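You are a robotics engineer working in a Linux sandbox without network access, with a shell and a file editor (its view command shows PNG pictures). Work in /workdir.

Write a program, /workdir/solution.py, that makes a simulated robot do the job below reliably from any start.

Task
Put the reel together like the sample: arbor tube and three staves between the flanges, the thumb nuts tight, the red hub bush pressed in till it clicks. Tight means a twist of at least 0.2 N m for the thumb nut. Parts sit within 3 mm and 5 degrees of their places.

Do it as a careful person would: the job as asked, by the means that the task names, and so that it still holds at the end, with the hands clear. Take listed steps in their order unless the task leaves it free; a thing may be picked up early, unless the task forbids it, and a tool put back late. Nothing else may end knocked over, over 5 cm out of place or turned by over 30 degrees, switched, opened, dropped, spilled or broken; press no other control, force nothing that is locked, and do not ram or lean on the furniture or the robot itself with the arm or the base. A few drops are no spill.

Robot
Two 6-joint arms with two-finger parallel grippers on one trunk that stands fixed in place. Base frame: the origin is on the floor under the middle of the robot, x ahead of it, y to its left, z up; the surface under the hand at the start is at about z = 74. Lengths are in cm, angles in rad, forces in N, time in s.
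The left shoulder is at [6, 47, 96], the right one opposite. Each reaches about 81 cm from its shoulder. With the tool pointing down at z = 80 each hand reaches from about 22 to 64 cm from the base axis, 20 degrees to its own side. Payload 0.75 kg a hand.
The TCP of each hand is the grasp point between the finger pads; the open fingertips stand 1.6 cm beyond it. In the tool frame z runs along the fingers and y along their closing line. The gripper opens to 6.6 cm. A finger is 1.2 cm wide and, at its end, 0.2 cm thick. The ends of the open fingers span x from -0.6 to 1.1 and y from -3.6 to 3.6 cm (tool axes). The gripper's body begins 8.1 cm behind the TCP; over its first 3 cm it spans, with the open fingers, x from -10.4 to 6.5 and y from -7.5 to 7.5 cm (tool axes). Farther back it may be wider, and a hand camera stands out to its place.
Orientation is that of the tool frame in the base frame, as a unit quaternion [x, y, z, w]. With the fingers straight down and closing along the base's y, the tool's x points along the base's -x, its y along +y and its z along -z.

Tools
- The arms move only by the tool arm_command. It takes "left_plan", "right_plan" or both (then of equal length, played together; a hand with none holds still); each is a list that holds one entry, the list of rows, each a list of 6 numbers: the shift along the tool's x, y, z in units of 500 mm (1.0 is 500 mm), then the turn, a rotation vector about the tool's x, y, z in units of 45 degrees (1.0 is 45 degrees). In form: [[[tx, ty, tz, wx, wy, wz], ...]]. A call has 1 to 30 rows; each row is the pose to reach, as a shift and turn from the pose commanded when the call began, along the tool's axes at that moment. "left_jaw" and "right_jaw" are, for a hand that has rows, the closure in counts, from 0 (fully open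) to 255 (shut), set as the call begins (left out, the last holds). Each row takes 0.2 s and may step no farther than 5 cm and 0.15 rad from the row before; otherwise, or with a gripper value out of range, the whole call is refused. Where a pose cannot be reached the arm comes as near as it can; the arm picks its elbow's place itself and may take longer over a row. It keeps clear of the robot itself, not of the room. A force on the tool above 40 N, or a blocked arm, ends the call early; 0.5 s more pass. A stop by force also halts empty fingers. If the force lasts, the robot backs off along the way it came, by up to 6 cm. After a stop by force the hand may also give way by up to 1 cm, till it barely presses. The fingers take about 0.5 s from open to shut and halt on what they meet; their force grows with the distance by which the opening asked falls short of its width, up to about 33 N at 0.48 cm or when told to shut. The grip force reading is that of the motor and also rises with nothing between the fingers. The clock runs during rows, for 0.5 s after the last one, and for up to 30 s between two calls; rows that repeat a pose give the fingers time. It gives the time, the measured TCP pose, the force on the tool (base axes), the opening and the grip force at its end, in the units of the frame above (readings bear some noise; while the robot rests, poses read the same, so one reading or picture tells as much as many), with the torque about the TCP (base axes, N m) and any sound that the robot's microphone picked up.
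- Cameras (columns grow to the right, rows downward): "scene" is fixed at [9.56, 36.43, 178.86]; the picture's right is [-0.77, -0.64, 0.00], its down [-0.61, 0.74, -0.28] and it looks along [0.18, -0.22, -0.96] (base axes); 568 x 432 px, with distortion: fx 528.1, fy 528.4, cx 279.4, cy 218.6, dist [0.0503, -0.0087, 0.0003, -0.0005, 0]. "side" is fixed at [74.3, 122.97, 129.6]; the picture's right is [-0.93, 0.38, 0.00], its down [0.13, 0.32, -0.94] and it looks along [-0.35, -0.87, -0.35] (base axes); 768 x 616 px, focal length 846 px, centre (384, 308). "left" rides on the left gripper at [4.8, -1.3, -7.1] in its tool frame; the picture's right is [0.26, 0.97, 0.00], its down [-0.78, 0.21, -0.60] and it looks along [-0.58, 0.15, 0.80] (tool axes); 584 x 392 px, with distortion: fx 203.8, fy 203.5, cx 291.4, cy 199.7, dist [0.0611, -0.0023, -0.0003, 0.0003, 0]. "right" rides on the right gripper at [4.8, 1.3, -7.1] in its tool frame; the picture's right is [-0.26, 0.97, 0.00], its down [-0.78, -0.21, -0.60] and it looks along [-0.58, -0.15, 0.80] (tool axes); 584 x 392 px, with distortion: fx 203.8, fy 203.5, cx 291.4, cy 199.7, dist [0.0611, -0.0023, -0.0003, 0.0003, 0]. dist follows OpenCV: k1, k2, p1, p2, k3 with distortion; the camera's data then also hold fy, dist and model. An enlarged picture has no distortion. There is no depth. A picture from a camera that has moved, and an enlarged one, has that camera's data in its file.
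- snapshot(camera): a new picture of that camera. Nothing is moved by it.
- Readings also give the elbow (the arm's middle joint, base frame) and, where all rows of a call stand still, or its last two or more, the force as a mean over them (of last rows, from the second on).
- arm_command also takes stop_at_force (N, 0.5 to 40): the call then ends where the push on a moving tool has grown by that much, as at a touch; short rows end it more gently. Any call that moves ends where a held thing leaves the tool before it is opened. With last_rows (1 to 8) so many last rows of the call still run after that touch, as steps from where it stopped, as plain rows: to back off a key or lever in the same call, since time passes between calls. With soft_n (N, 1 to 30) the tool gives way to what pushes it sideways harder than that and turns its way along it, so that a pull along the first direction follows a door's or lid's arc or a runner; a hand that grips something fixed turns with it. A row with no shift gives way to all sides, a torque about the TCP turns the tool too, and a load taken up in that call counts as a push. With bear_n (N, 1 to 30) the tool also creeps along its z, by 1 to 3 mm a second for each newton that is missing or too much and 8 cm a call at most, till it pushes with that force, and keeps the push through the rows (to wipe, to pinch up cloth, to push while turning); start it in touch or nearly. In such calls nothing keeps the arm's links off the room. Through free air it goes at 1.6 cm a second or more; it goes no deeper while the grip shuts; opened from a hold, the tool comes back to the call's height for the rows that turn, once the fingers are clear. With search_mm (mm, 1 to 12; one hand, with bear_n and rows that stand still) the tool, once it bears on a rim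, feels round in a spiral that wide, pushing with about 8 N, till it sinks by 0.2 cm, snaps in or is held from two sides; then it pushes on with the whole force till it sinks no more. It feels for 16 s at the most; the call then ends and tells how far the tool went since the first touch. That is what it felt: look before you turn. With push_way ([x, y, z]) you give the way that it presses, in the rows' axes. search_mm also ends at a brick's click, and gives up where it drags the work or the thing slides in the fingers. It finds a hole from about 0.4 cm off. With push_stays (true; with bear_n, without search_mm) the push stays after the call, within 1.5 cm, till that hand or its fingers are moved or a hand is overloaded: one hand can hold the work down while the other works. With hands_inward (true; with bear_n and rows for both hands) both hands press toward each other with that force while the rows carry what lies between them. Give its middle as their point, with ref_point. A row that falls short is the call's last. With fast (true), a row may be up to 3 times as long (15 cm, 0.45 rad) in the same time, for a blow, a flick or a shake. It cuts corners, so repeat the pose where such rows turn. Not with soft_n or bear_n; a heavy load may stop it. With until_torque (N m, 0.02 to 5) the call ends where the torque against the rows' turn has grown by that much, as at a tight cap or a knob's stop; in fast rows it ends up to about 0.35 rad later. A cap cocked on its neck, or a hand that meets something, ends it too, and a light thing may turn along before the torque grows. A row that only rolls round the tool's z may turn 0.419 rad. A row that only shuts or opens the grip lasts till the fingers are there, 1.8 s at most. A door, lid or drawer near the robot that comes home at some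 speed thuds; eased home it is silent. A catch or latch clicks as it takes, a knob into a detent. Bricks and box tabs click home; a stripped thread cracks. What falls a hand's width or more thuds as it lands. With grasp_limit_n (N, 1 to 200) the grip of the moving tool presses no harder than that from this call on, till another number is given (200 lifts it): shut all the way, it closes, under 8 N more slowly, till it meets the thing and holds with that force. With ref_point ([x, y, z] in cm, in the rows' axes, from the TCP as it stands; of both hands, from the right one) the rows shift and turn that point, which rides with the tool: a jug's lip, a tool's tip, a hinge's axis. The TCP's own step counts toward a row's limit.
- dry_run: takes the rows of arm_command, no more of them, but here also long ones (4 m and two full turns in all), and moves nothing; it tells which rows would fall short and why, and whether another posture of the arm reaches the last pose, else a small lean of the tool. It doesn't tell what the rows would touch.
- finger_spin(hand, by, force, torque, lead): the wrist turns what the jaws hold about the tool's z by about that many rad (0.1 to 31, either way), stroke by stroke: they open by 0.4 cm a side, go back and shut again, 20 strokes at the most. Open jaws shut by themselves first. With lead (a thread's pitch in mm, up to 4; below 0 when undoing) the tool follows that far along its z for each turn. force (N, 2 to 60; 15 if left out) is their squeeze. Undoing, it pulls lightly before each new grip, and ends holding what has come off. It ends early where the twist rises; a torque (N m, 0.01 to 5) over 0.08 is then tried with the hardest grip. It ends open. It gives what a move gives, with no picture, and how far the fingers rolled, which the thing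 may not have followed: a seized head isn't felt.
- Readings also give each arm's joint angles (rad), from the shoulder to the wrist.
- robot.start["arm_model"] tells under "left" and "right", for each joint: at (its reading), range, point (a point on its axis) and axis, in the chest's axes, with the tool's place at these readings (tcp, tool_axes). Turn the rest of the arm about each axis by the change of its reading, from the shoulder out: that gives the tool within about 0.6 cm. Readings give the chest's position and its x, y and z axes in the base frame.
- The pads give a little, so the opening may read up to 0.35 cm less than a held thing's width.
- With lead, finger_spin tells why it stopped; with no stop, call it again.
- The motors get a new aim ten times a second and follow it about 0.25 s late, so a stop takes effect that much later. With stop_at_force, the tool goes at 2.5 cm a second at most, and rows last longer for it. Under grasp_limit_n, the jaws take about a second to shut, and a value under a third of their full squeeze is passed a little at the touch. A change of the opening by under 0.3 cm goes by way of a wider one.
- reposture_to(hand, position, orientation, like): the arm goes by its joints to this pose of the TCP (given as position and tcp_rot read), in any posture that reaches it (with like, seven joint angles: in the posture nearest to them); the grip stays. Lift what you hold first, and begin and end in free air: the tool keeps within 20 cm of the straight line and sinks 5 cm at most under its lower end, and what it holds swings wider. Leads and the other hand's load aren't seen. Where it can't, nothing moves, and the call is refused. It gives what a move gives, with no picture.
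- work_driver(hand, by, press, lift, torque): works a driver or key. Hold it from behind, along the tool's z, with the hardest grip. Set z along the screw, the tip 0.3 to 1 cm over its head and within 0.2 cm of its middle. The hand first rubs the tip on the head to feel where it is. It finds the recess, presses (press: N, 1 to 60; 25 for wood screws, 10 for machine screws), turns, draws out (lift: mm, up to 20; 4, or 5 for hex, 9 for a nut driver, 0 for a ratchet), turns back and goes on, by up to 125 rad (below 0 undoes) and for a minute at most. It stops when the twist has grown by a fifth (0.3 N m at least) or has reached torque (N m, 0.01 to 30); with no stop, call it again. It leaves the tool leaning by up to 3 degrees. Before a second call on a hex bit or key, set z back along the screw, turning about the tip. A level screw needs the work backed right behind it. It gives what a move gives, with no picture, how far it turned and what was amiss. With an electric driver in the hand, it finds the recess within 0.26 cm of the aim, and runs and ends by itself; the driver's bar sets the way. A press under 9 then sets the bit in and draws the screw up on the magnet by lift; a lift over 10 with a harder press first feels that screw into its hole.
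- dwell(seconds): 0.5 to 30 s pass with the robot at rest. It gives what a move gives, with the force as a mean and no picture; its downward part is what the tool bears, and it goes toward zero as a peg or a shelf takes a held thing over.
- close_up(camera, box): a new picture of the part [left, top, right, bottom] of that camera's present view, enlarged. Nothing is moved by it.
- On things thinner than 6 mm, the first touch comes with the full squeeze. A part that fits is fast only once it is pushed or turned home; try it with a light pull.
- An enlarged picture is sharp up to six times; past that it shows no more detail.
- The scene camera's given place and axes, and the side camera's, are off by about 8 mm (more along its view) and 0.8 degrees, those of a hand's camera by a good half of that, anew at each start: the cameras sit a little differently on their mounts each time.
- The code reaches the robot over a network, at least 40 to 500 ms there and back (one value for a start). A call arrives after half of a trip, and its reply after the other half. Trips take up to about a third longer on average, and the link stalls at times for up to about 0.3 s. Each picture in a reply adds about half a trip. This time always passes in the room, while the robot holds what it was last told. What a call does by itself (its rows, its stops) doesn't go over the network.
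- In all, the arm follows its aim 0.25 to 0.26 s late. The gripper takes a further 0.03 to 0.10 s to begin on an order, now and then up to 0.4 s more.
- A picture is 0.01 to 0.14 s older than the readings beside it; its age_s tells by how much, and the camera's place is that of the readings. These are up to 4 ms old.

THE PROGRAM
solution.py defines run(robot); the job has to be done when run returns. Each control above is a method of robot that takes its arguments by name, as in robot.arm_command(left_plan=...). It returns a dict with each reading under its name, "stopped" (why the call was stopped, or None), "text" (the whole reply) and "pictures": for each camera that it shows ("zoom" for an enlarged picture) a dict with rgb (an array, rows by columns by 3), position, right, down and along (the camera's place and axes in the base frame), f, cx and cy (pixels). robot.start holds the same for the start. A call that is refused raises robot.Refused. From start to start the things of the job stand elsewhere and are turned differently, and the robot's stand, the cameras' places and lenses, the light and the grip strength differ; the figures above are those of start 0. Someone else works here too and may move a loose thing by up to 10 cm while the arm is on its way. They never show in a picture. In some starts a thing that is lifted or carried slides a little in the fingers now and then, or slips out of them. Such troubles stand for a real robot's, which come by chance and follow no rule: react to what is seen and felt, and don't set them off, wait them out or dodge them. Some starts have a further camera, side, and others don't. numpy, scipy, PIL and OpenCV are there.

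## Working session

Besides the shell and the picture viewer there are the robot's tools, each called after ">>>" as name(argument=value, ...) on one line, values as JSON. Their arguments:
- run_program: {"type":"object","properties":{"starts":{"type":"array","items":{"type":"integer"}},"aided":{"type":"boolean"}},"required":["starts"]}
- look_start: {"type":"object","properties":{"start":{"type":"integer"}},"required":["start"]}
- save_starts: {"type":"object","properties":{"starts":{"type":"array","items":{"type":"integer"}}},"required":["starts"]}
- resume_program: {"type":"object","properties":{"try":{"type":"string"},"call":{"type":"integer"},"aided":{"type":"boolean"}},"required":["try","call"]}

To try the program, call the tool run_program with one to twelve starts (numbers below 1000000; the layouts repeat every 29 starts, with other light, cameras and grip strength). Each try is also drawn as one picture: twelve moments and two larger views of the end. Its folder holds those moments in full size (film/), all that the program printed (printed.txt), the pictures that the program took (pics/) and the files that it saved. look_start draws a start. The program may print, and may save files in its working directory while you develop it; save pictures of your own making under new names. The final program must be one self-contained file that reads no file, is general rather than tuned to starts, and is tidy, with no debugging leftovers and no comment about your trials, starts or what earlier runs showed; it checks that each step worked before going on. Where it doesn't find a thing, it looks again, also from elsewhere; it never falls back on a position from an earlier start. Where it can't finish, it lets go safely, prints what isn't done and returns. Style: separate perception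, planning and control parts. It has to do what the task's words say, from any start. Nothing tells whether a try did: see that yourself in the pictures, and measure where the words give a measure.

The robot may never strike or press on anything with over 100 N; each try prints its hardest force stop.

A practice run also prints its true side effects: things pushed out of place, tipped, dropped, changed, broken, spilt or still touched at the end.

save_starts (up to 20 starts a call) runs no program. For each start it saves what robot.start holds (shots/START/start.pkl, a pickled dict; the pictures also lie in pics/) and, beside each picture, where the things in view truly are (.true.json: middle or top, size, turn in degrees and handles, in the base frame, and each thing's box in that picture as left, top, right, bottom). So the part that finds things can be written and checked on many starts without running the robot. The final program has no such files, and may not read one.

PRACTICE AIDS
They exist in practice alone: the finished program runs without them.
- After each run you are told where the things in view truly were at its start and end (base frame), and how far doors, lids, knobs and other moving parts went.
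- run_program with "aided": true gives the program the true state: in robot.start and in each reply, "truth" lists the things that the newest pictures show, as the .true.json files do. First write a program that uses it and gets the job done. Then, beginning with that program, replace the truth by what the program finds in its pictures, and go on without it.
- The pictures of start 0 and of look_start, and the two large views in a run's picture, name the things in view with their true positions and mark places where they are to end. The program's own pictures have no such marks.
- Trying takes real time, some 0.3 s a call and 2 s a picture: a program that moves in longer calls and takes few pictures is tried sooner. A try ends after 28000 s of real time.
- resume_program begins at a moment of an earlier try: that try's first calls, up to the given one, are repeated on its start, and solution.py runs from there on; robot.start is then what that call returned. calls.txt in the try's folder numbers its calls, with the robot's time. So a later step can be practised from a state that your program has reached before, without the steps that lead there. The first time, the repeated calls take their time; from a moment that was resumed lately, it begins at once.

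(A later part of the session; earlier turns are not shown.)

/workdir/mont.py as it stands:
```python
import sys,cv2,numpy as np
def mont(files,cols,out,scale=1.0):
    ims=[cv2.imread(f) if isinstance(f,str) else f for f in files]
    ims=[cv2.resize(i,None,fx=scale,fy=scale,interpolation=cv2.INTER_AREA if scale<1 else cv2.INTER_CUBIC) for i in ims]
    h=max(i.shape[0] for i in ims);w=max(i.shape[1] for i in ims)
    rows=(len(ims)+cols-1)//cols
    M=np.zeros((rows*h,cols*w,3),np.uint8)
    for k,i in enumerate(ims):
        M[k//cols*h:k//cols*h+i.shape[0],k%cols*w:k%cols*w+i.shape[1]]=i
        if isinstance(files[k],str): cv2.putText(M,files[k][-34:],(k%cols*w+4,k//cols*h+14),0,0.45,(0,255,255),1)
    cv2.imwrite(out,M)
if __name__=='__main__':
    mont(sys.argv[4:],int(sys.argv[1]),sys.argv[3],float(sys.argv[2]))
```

View /workdir/view/a.png

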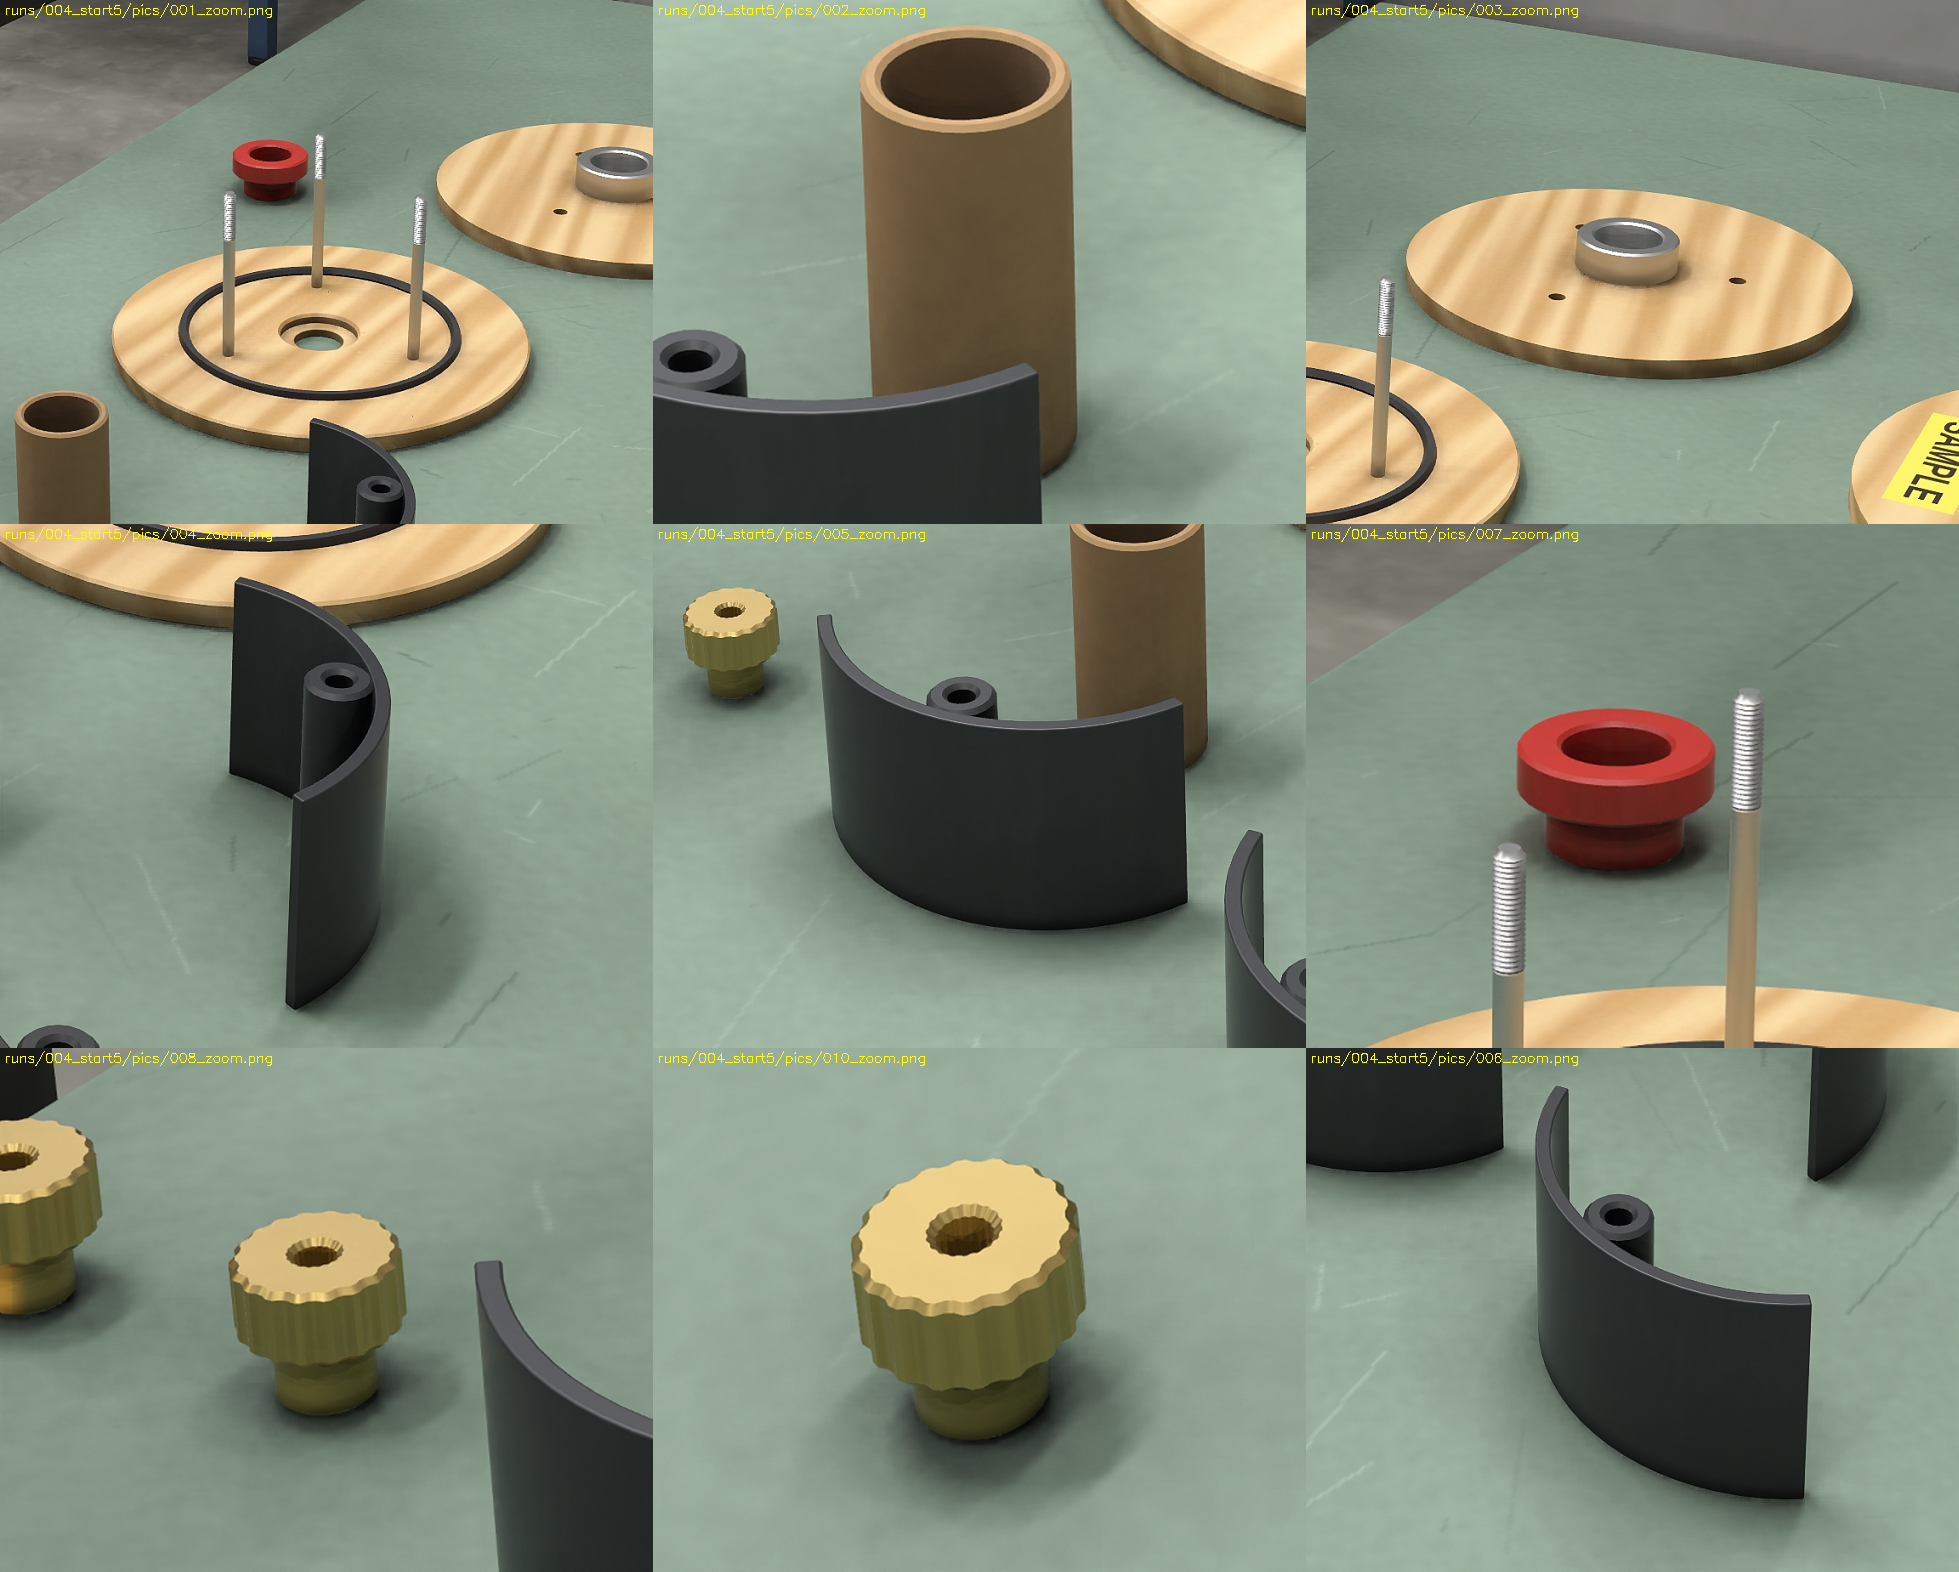

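View /workdir/view/b.png

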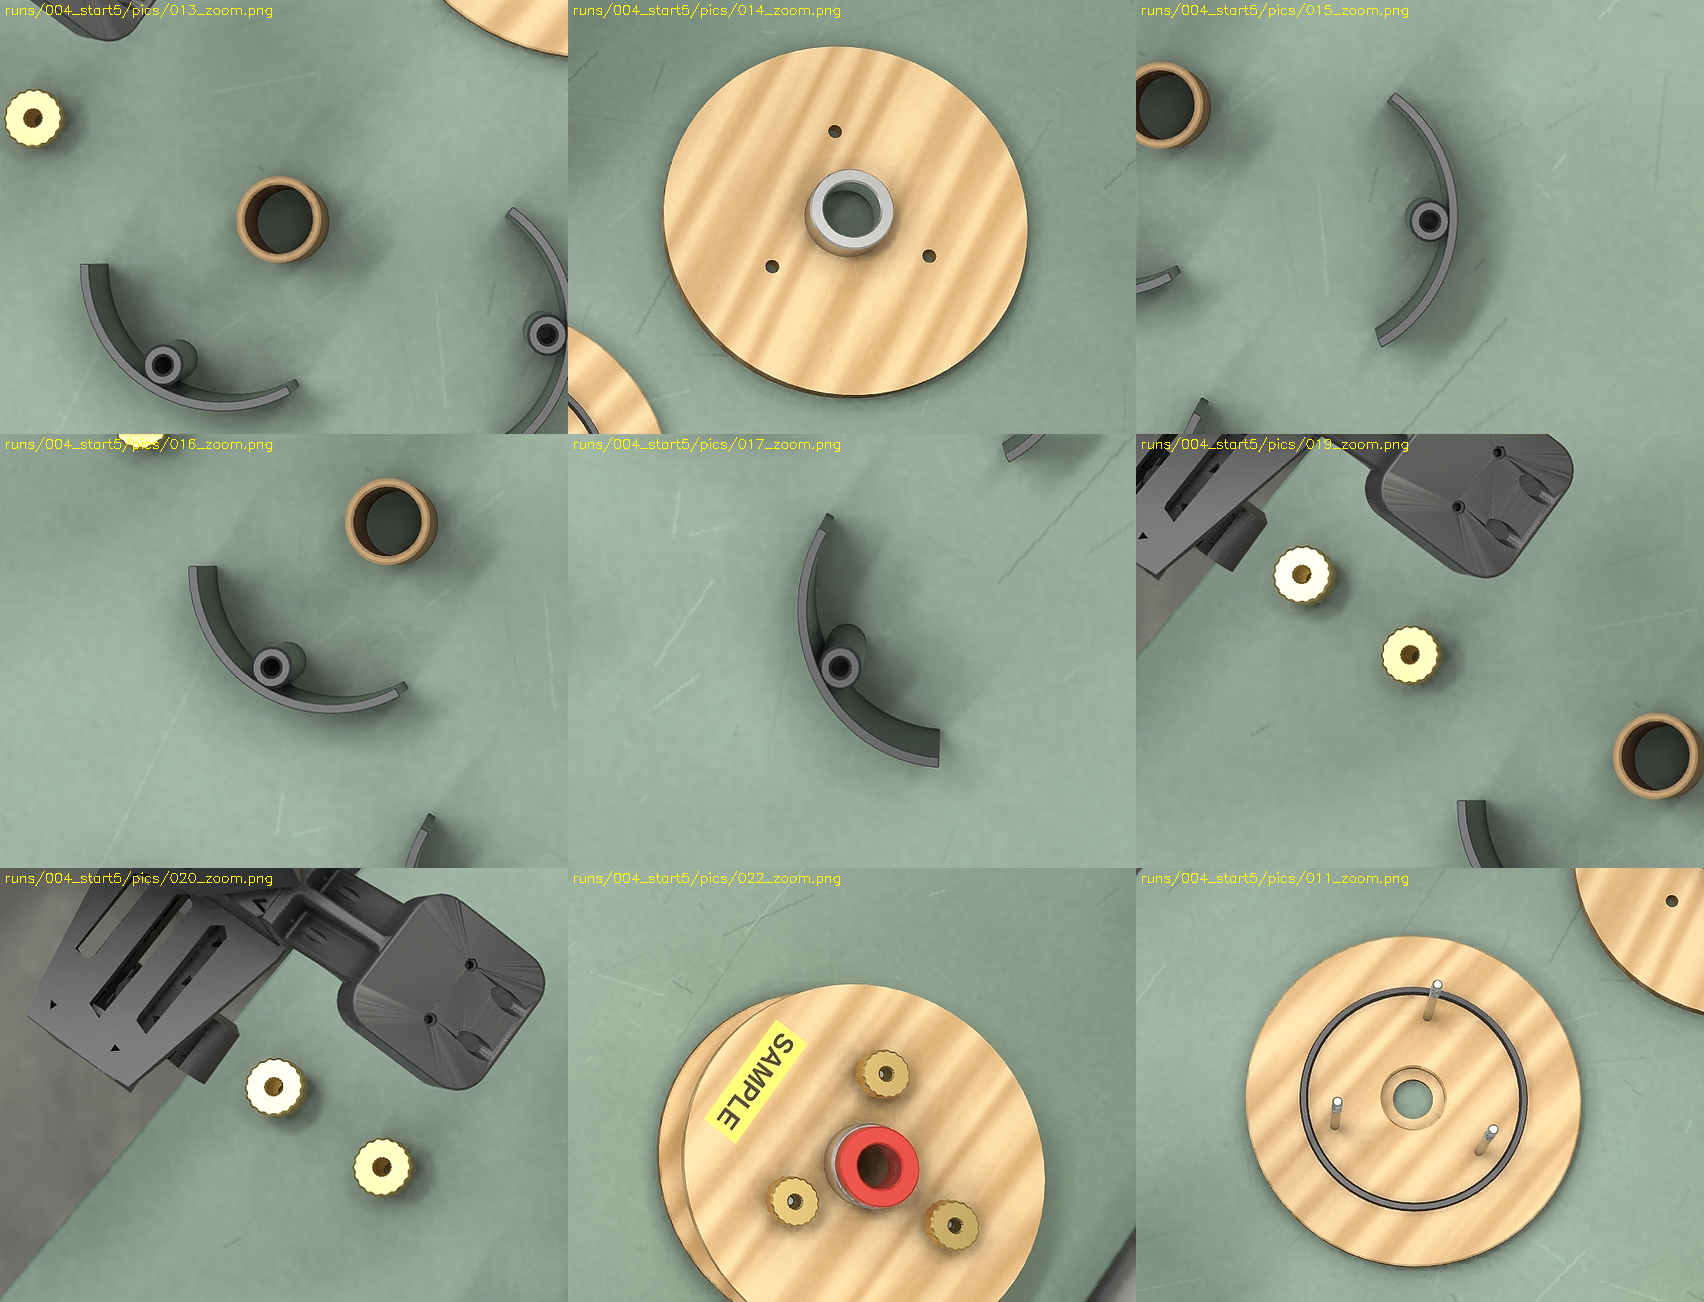

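```bash
cd /workdir; python3 mont.py 3 1 view/a.png shots/{1,2,3,4,5,6}/pics/000_right.png shots/{1,2,3}/pics/000_left.png; python3 - <<'E'
import pickle,numpy as np
from scipy.spatial.transform import Rotation as Ro
np.set_printoptions(precision=3,suppress=True,linewidth=200)
for s in range(8):
    d=pickle.load(open(f'shots/{s}/start.pkl','rb'))
    for h in ('right','left'):
        p=d['pictures'][h]; m=d['arm_model'][h]
        R=np.array(m['tool_axes']).T; R2=Ro.from_quat(d[h+'_tcp_rot']).as_matrix()
        print(s,h,R2.T@(p['position']-d[h+'_position']),R.T@p['right'],R.T@p['along'],p['f'],p['fy'],p['cx'],p['cy'],p['dist'],np.abs(R-R2).max().round(4),np.abs(R.T-R2).max().round(4))
E
```

```text
0 right [ 4.838  1.36  -7.098] [-0.256  0.967 -0.   ] [-0.578 -0.153  0.802] 203.8 203.5 291.4 199.7 [ 0.061 -0.002 -0.     0.     0.   ] 0.0017 0.0276
0 left [ 4.884 -1.363 -7.15 ] [0.256 0.967 0.   ] [-0.578  0.153  0.802] 203.8 203.5 291.4 199.7 [ 0.061 -0.002 -0.     0.     0.   ] 0.0014 0.0346
1 right [ 4.789  1.201 -7.104] [-0.256  0.967  0.   ] [-0.576 -0.153  0.803] 203.8 203.5 291.4 199.7 [ 0.061 -0.002 -0.     0.     0.   ] 0.0009 0.0169
1 left [ 4.751 -1.26  -7.147] [0.256 0.967 0.   ] [-0.577  0.152  0.803] 203.8 203.5 291.4 199.7 [ 0.061 -0.002 -0.     0.     0.   ] 0.0013 0.0246
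2 right [ 4.911  1.355 -7.094] [-0.256  0.967 -0.   ] [-0.577 -0.152  0.803] 203.8 203.5 291.4 199.7 [ 0.061 -0.002 -0.     0.     0.   ] 0.001 0.0275
2 left [ 4.858 -1.383 -7.225] [ 0.256  0.967 -0.001] [-0.576  0.154  0.803] 203.8 203.5 291.4 199.7 [ 0.061 -0.002 -0.     0.     0.   ] 0.0015 0.0249
3 right [ 4.739  1.161 -7.125] [-0.254  0.967  0.   ] [-0.579 -0.152  0.801] 203.8 203.5 291.4 199.7 [ 0.061 -0.002 -0.     0.     0.   ] 0.0007 0.0206
3 left [ 4.731 -1.165 -7.158] [0.258 0.966 0.001] [-0.578  0.154  0.801] 203.8 203.5 291.4 199.7 [ 0.061 -0.002 -0.     0.     0.   ] 0.0012 0.0236
4 right [ 4.837  1.317 -7.091] [-0.257  0.966 -0.   ] [-0.577 -0.153  0.803] 203.8 203.5 291.4 199.7 [ 0.061 -0.002 -0.     0.     0.   ] 0.0012 0.0487
4 left [ 4.862 -1.337 -7.141] [ 0.255  0.967 -0.   ] [-0.577  0.152  0.803] 203.8 203.5 291.4 199.7 [ 0.061 -0.002 -0.     0.     0.   ] 0.001 0.0317
5 right [ 4.83   1.199 -7.071] [-0.256  0.967 -0.   ] [-0.577 -0.153  0.802] 203.8 203.5 291.4 199.7 [ 0.061 -0.002 -0.     0.     0.   ] 0.0012 0.0361
5 left [ 4.735 -1.279 -7.168] [ 0.257  0.967 -0.   ] [-0.577  0.153  0.802] 203.8 203.5 291.4 199.7 [ 0.061 -0.002 -0.     0.     0.   ] 0.0014 0.0276
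6 right [ 4.81   1.337 -7.093] [-0.257  0.966  0.001] [-0.576 -0.154  0.803] 203.8 203.5 291.4 199.7 [ 0.061 -0.002 -0.     0.     0.   ] 0.0013 0.0387
6 left [ 4.892 -1.276 -7.149] [0.255 0.967 0.001] [-0.576  0.151  0.803] 203.8 203.5 291.4 199.7 [ 0.061 -0.002 -0.     0.     0.   ] 0.0016 0.0274
7 right [ 4.72   1.309 -7.103] [-0.259  0.966  0.   ] [-0.576 -0.154  0.803] 203.8 203.5 291.4 199.7 [ 0.061 -0.002 -0.     0.     0.   ] 0.0009 0.0237
7 left [ 4.842 -1.24  -7.126] [0.253 0.967 0.   ] [-0.577  0.151  0.803] 203.8 203.5 291.4 199.7 [ 0.061 -0.002 -0.     0.     0.   ] 0.0012 0.0282
```

View /workdir/view/a.png

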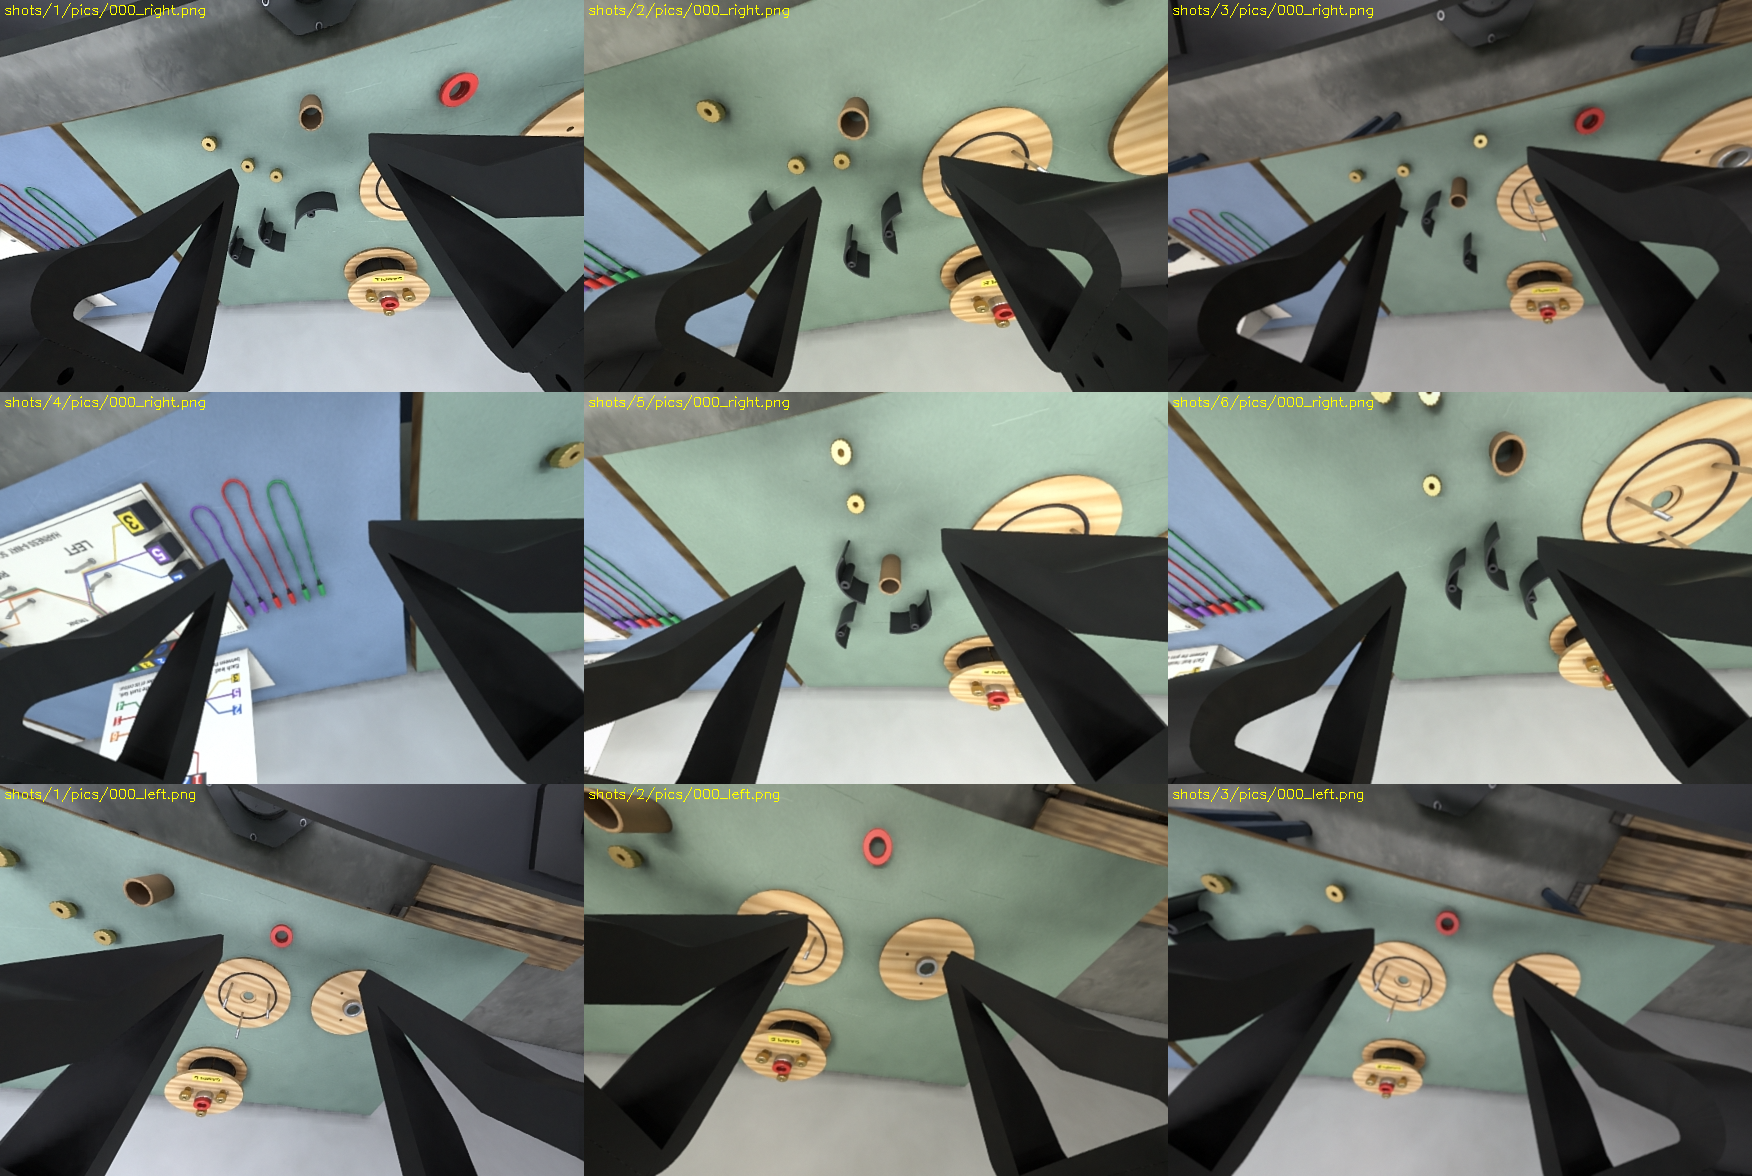

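```bash
cd /workdir; mkdir -p dev; cat > dev/exp_base.py <<'E'
import numpy as np, pickle, time, cv2
from scipy.spatial.transform import Rotation as Ro
np.set_printoptions(precision=3,suppress=True,linewidth=200)
DOWN=np.diag([-1.,1,-1])
def Rz(a): return Ro.from_rotvec([0,0,a]).as_matrix()
class Rig:
    def __init__(s,robot):
        s.r=robot; s.log=[]; s.cmd={}; s.last=robot.start
        s.log.append(dict(kind='start',rep=s.strip(robot.start)))
    def strip(s,r):
        r=dict(r); 
        r['pictures']={c:{**p,'rgb':cv2.imencode('.png',p['rgb'])[1]} for c,p in r.get('pictures',{}).items()}
        return r
    def rec(s,kind,r,**k):
        if 'right_position' in r: s.last=r
        s.log.append(dict(kind=kind,rep=s.strip(r),cmd={h:(p.copy(),R.copy()) for h,(p,R) in s.cmd.items()},read={k:v for k,v in s.last.items() if k not in('pictures','text','truth')},**k)); return r
    def abs(s,h,p,R):
        r=s.r.reposture_to(hand=h,position=list(map(float,p)),orientation=Ro.from_matrix(R).as_quat().tolist())
        s.cmd[h]=(np.array(p,float),R); return s.rec('abs',r,hand=h)
    def go(s,h,p=None,R=None,jaw=None,hold=1,step=3.,tag=None,**kw):
        p0,R0=s.cmd[h]; p=p0 if p is None else np.array(p,float); R=R0 if R is None else R
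        d=R0.T@(p-p0); w=Ro.from_matrix(R0.T@R).as_rotvec()
        n=int(max(1,np.ceil(np.linalg.norm(d)/step),np.ceil(np.linalg.norm(w)/0.14)))
        rows=[np.r_[d*min(i,n)/n/50,w*min(i,n)/n/(np.pi/4)].tolist() for i in range(1,n+1+hold)]
        a={h+'_plan':[rows]}
        if jaw is not None: a[h+'_jaw']=jaw
        r=s.r.arm_command(**a,**kw); s.cmd[h]=(p,R)
        if r['stopped']: print('STOP',r['stopped'])
        return s.rec('go',r,hand=h,tag=tag)
    def pic(s,c,box=None,tag=None):
        if box is None: box=[0,0,584,392]
        return s.rec('pic',s.r.close_up(camera=c,box=box),cam=c,tag=tag)
    def snap(s,c,tag=None): return s.rec('pic',s.r.snapshot(camera=c),cam=c,tag=tag)
    def save(s): pickle.dump(s.log,open('log.pkl','wb'))
E
cat dev/exp_base.py > solution.py; cat >> solution.py <<'E'
def run(robot):
    g=Rig(robot)
    try: body(g,robot)
    finally: g.save()
def body(g,robot):
    L=np.array([t for t in robot.start['truth'] if t['name'].startswith('lower')][0]['centre']); L[2]=74
    r=g.abs('left',[35,40,105],DOWN); print(r['text'])
    g.abs('right',L+[0,-3,18],Rz(0.8)@DOWN)
    g.go('right',hold=3)
    p0,R0=g.cmd['right']
    for ax in range(3):
        e=np.eye(3)[ax]
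        for v in (0.2,0.4,0.6,0.9,1.2,1.0,0.8,0.6,0.4,0.2,0,-0.3,-0.6,0):
            g.go('right',p0+e*v,tag=('t',ax,v)); g.pic('right',tag='hyst')
    for ax in range(3):
        e=np.eye(3)[ax]
        for v in (0.01,0.02,0.04,0.03,0.02,0.01,0,-0.02,0):
            g.go('right',p0,Ro.from_rotvec(e*v).as_matrix()@R0,tag=('r',ax,v)); g.pic('right',tag='hyst')
    for k in range(3):
        g.rec('dwell',robot.dwell(seconds=3),hand='right')
    for a in (-0.8,-0.3,0.3,0.8,1.3,1.8,2.3,2.8,2.3,1.3,0.3):
        g.go('right',p0,Rz(a)@DOWN,tag=('roll',a),hold=2); g.pic('right',tag='roll')
    for j in (0,60,120,180,255,0):
        g.go('right',jaw=j,hold=4); g.pic('right',tag='jaw'); g.snap('right',tag='jawsnap'); g.pic('right',[190,110,400,250],tag='jawzoom')
    for d in ([-15,-10,20],[-10,-18,12],[5,-15,15],[-18,5,14],[0,0,13],[4,3,13],[-8,-8,28],[0,-3,18]):
        g.go('right',L+d,Rz(np.arctan2(-d[1]+2,-d[0]+2))@DOWN,hold=2); g.pic('right',tag='tour')
    g.go('right',[35,-35,100],DOWN)
    g.abs('left',L+[0,3,18],Rz(-0.8)@DOWN)
    p0,R0=g.cmd['left']
    for a in (-0.8,-0.3,0.3,0.8,1.3,1.8,2.3,2.8,2.3,1.3,0.3):
        g.go('left',p0,Rz(-a)@DOWN,tag=('roll',a),hold=2); g.pic('left',tag='roll')
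    for j in (0,60,120,180,255,0):
        g.go('left',jaw=j,hold=4); g.pic('left',tag='jaw'); g.snap('left',tag='jawsnap'); g.pic('left',[190,110,400,250],tag='jawzoom')
    for d in ([-15,10,20],[-10,18,12],[5,15,15],[-18,-5,14],[0,0,13],[4,-3,13],[-8,8,28],[0,3,18]):
        g.go('left',L+d,Rz(np.arctan2(-d[1]-2,-d[0]+2))@DOWN,hold=2); g.pic('left',tag='tour')
E
cp solution.py dev/exp1.py
```

```text
(no output)
```

>>> run_program(starts=[18], aided=true)

```text
start 18: the program crashed; ended at 2 s after 2 calls; force stops 0; side effects: none; picture: runs/005_start18/film.png
truly, at the start (base frame, cm): lower reel flange middle [48.2, -2.7, 78.6], turned -88.0 degrees; arbor tube middle [33.5, -20.2, 77.6], turned 59.0 degrees; upper reel flange middle [46.9, 29.2, 75.3], turned -54.0 degrees; barrel stave middle [63.6, -17.6, 77.0], turned 106.0 degrees; barrel stave middle [46.9, -21.3, 77.0], turned -101.0 degrees; barrel stave middle [55.4, -34.5, 77.0], turned -115.0 degrees; hub bush middle [30.6, 6.8, 75.2], turned -89.0 degrees; thumb nut middle [37.2, -28.9, 75.2], turned -84.0 degrees; thumb nut middle [41.9, -28.9, 75.2], turned -78.0 degrees; thumb nut middle [35.1, -37.8, 75.2], turned -145.0 degrees
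truly, at the end (base frame, cm): lower reel flange middle [48.2, -2.7, 78.6], turned -88.0 degrees; arbor tube middle [33.5, -20.2, 77.6], turned 59.0 degrees; upper reel flange middle [46.9, 29.2, 75.3], turned -54.0 degrees; barrel stave middle [63.6, -17.6, 77.0], turned 106.0 degrees; barrel stave middle [46.9, -21.3, 77.0], turned -101.0 degrees; barrel stave middle [55.4, -34.5, 77.0], turned -115.0 degrees; hub bush middle [30.6, 6.8, 75.2], turned -89.0 degrees; thumb nut middle [37.2, -28.9, 75.2], turned -84.0 degrees; thumb nut middle [41.9, -28.9, 75.2], turned -78.0 degrees; thumb nut middle [35.1, -37.8, 75.2], turned -145.0 degrees
time_s: 1.5
left_position: [35.14, 39.75, 104.38]
left_tcp_rot: [-0.003, 1.0, 0.002, -0.01]
left_wrist_force: [3.4, -0.4, 0.7]
left_wrist_torque: [-0.09, -0.06, 0.09]
left_grip_width: 6.6
left_grip_force: 0.0
left_joint angles: [0.243, -0.18, 0.0, 1.824, 0.002, 1.517, 0.248]
left_elbow: [6.45, 46.89, 126.49]
right_position: [32.64, -13.21, 101.61]
right_tcp_rot: [-0.003, 1.0, -0.006, -0.006]
right_wrist_force: [-1.2, 0.1, 0.7]
right_wrist_torque: [0.0, 0.03, 0.03]
right_grip_width: 6.6
right_grip_force: 0.0
right_joint angles: [0.902, 0.26, 0.0, 1.375, 0.003, 1.525, 0.895]
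right_elbow: [14.62, -36.29, 123.38]
chest position: [-0.01, 0.01, 96.01]
chest axes: [[1.0, 0.0001, 0.0], [-0.0001, 1.0, 0.0], [0.0, 0.0, 1.0]]
Traceback (most recent call last):
  File "solution.py", line 37, in run
    try: body(g,robot)
         ~~~~^^^^^^^^^
  File "solution.py", line 42, in body
    g.abs('right',L+[0,-3,18],Rz(0.8)@DOWN)
    ~~~~~^^^^^^^^^^^^^^^^^^^^^^^^^^^^^^^^^^
  File "solution.py", line 18, in abs
    r=s.r.reposture_to(hand=h,position=list(map(float,p)),orientation=Ro.from_matrix(R).as_quat().tolist())
Refused: it found no way there; nothing moved
```

```bash
cd /workdir; python3 - <<'E'
s=open('dev/exp1.py').read()
s=s.replace("; print(r['text'])","")
s=s.replace("g.abs('right',L+[0,-3,18],Rz(0.8)@DOWN)","g.abs('right',[35,-20,102],DOWN); g.go('right',L+[0,-3,18],Rz(0.8)@DOWN)")
s=s.replace("g.abs('left',L+[0,3,18]","g.go('left',L+[0,3,18]")
open('dev/exp1.py','w').write(s); open('solution.py','w').write(s)
E
```

```text
(no output)
```

>>> run_program(starts=[18], aided=true)

```text
start 18: the program ran to its end; ended at 246 s after 271 calls; force stops 1, the hardest at 40 N; side effects: none; picture: runs/006_start18/film.png
truly, at the start (base frame, cm): lower reel flange middle [48.2, -2.7, 78.6], turned -88.0 degrees; arbor tube middle [33.5, -20.2, 77.6], turned 59.0 degrees; upper reel flange middle [46.9, 29.2, 75.3], turned -54.0 degrees; barrel stave middle [63.6, -17.6, 77.0], turned 106.0 degrees; barrel stave middle [46.9, -21.3, 77.0], turned -101.0 degrees; barrel stave middle [55.4, -34.5, 77.0], turned -115.0 degrees; hub bush middle [30.6, 6.8, 75.2], turned -89.0 degrees; thumb nut middle [37.2, -28.9, 75.2], turned -84.0 degrees; thumb nut middle [41.9, -28.9, 75.2], turned -78.0 degrees; thumb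 nut middle [35.1, -37.8, 75.2], turned -145.0 degrees
truly, at the end (base frame, cm): lower reel flange middle [48.2, -2.7, 78.6], turned -88.0 degrees; arbor tube middle [33.5, -20.2, 77.6], turned 59.0 degrees; upper reel flange middle [46.9, 29.2, 75.3], turned -54.0 degrees; barrel stave middle [63.6, -17.6, 77.0], turned 106.0 degrees; barrel stave middle [46.9, -21.3, 77.0], turned -101.0 degrees; barrel stave middle [55.4, -34.5, 77.0], turned -115.0 degrees; hub bush middle [30.6, 6.8, 75.2], turned -89.0 degrees; thumb nut middle [37.2, -28.9, 75.2], turned -84.0 degrees; thumb nut middle [41.9, -28.9, 75.2], turned -78.0 degrees; thumb nut middle [35.1, -37.8, 75.2], turned -145.0 degrees; sample reel middle [81.8, -4.5, 79.3], turned -90.0 degrees
STOP stopped in row 11 (left hand): the force on the tool passed its limit at 40 N (the readings are from after the stop); the commanded pose is now the measured one
```

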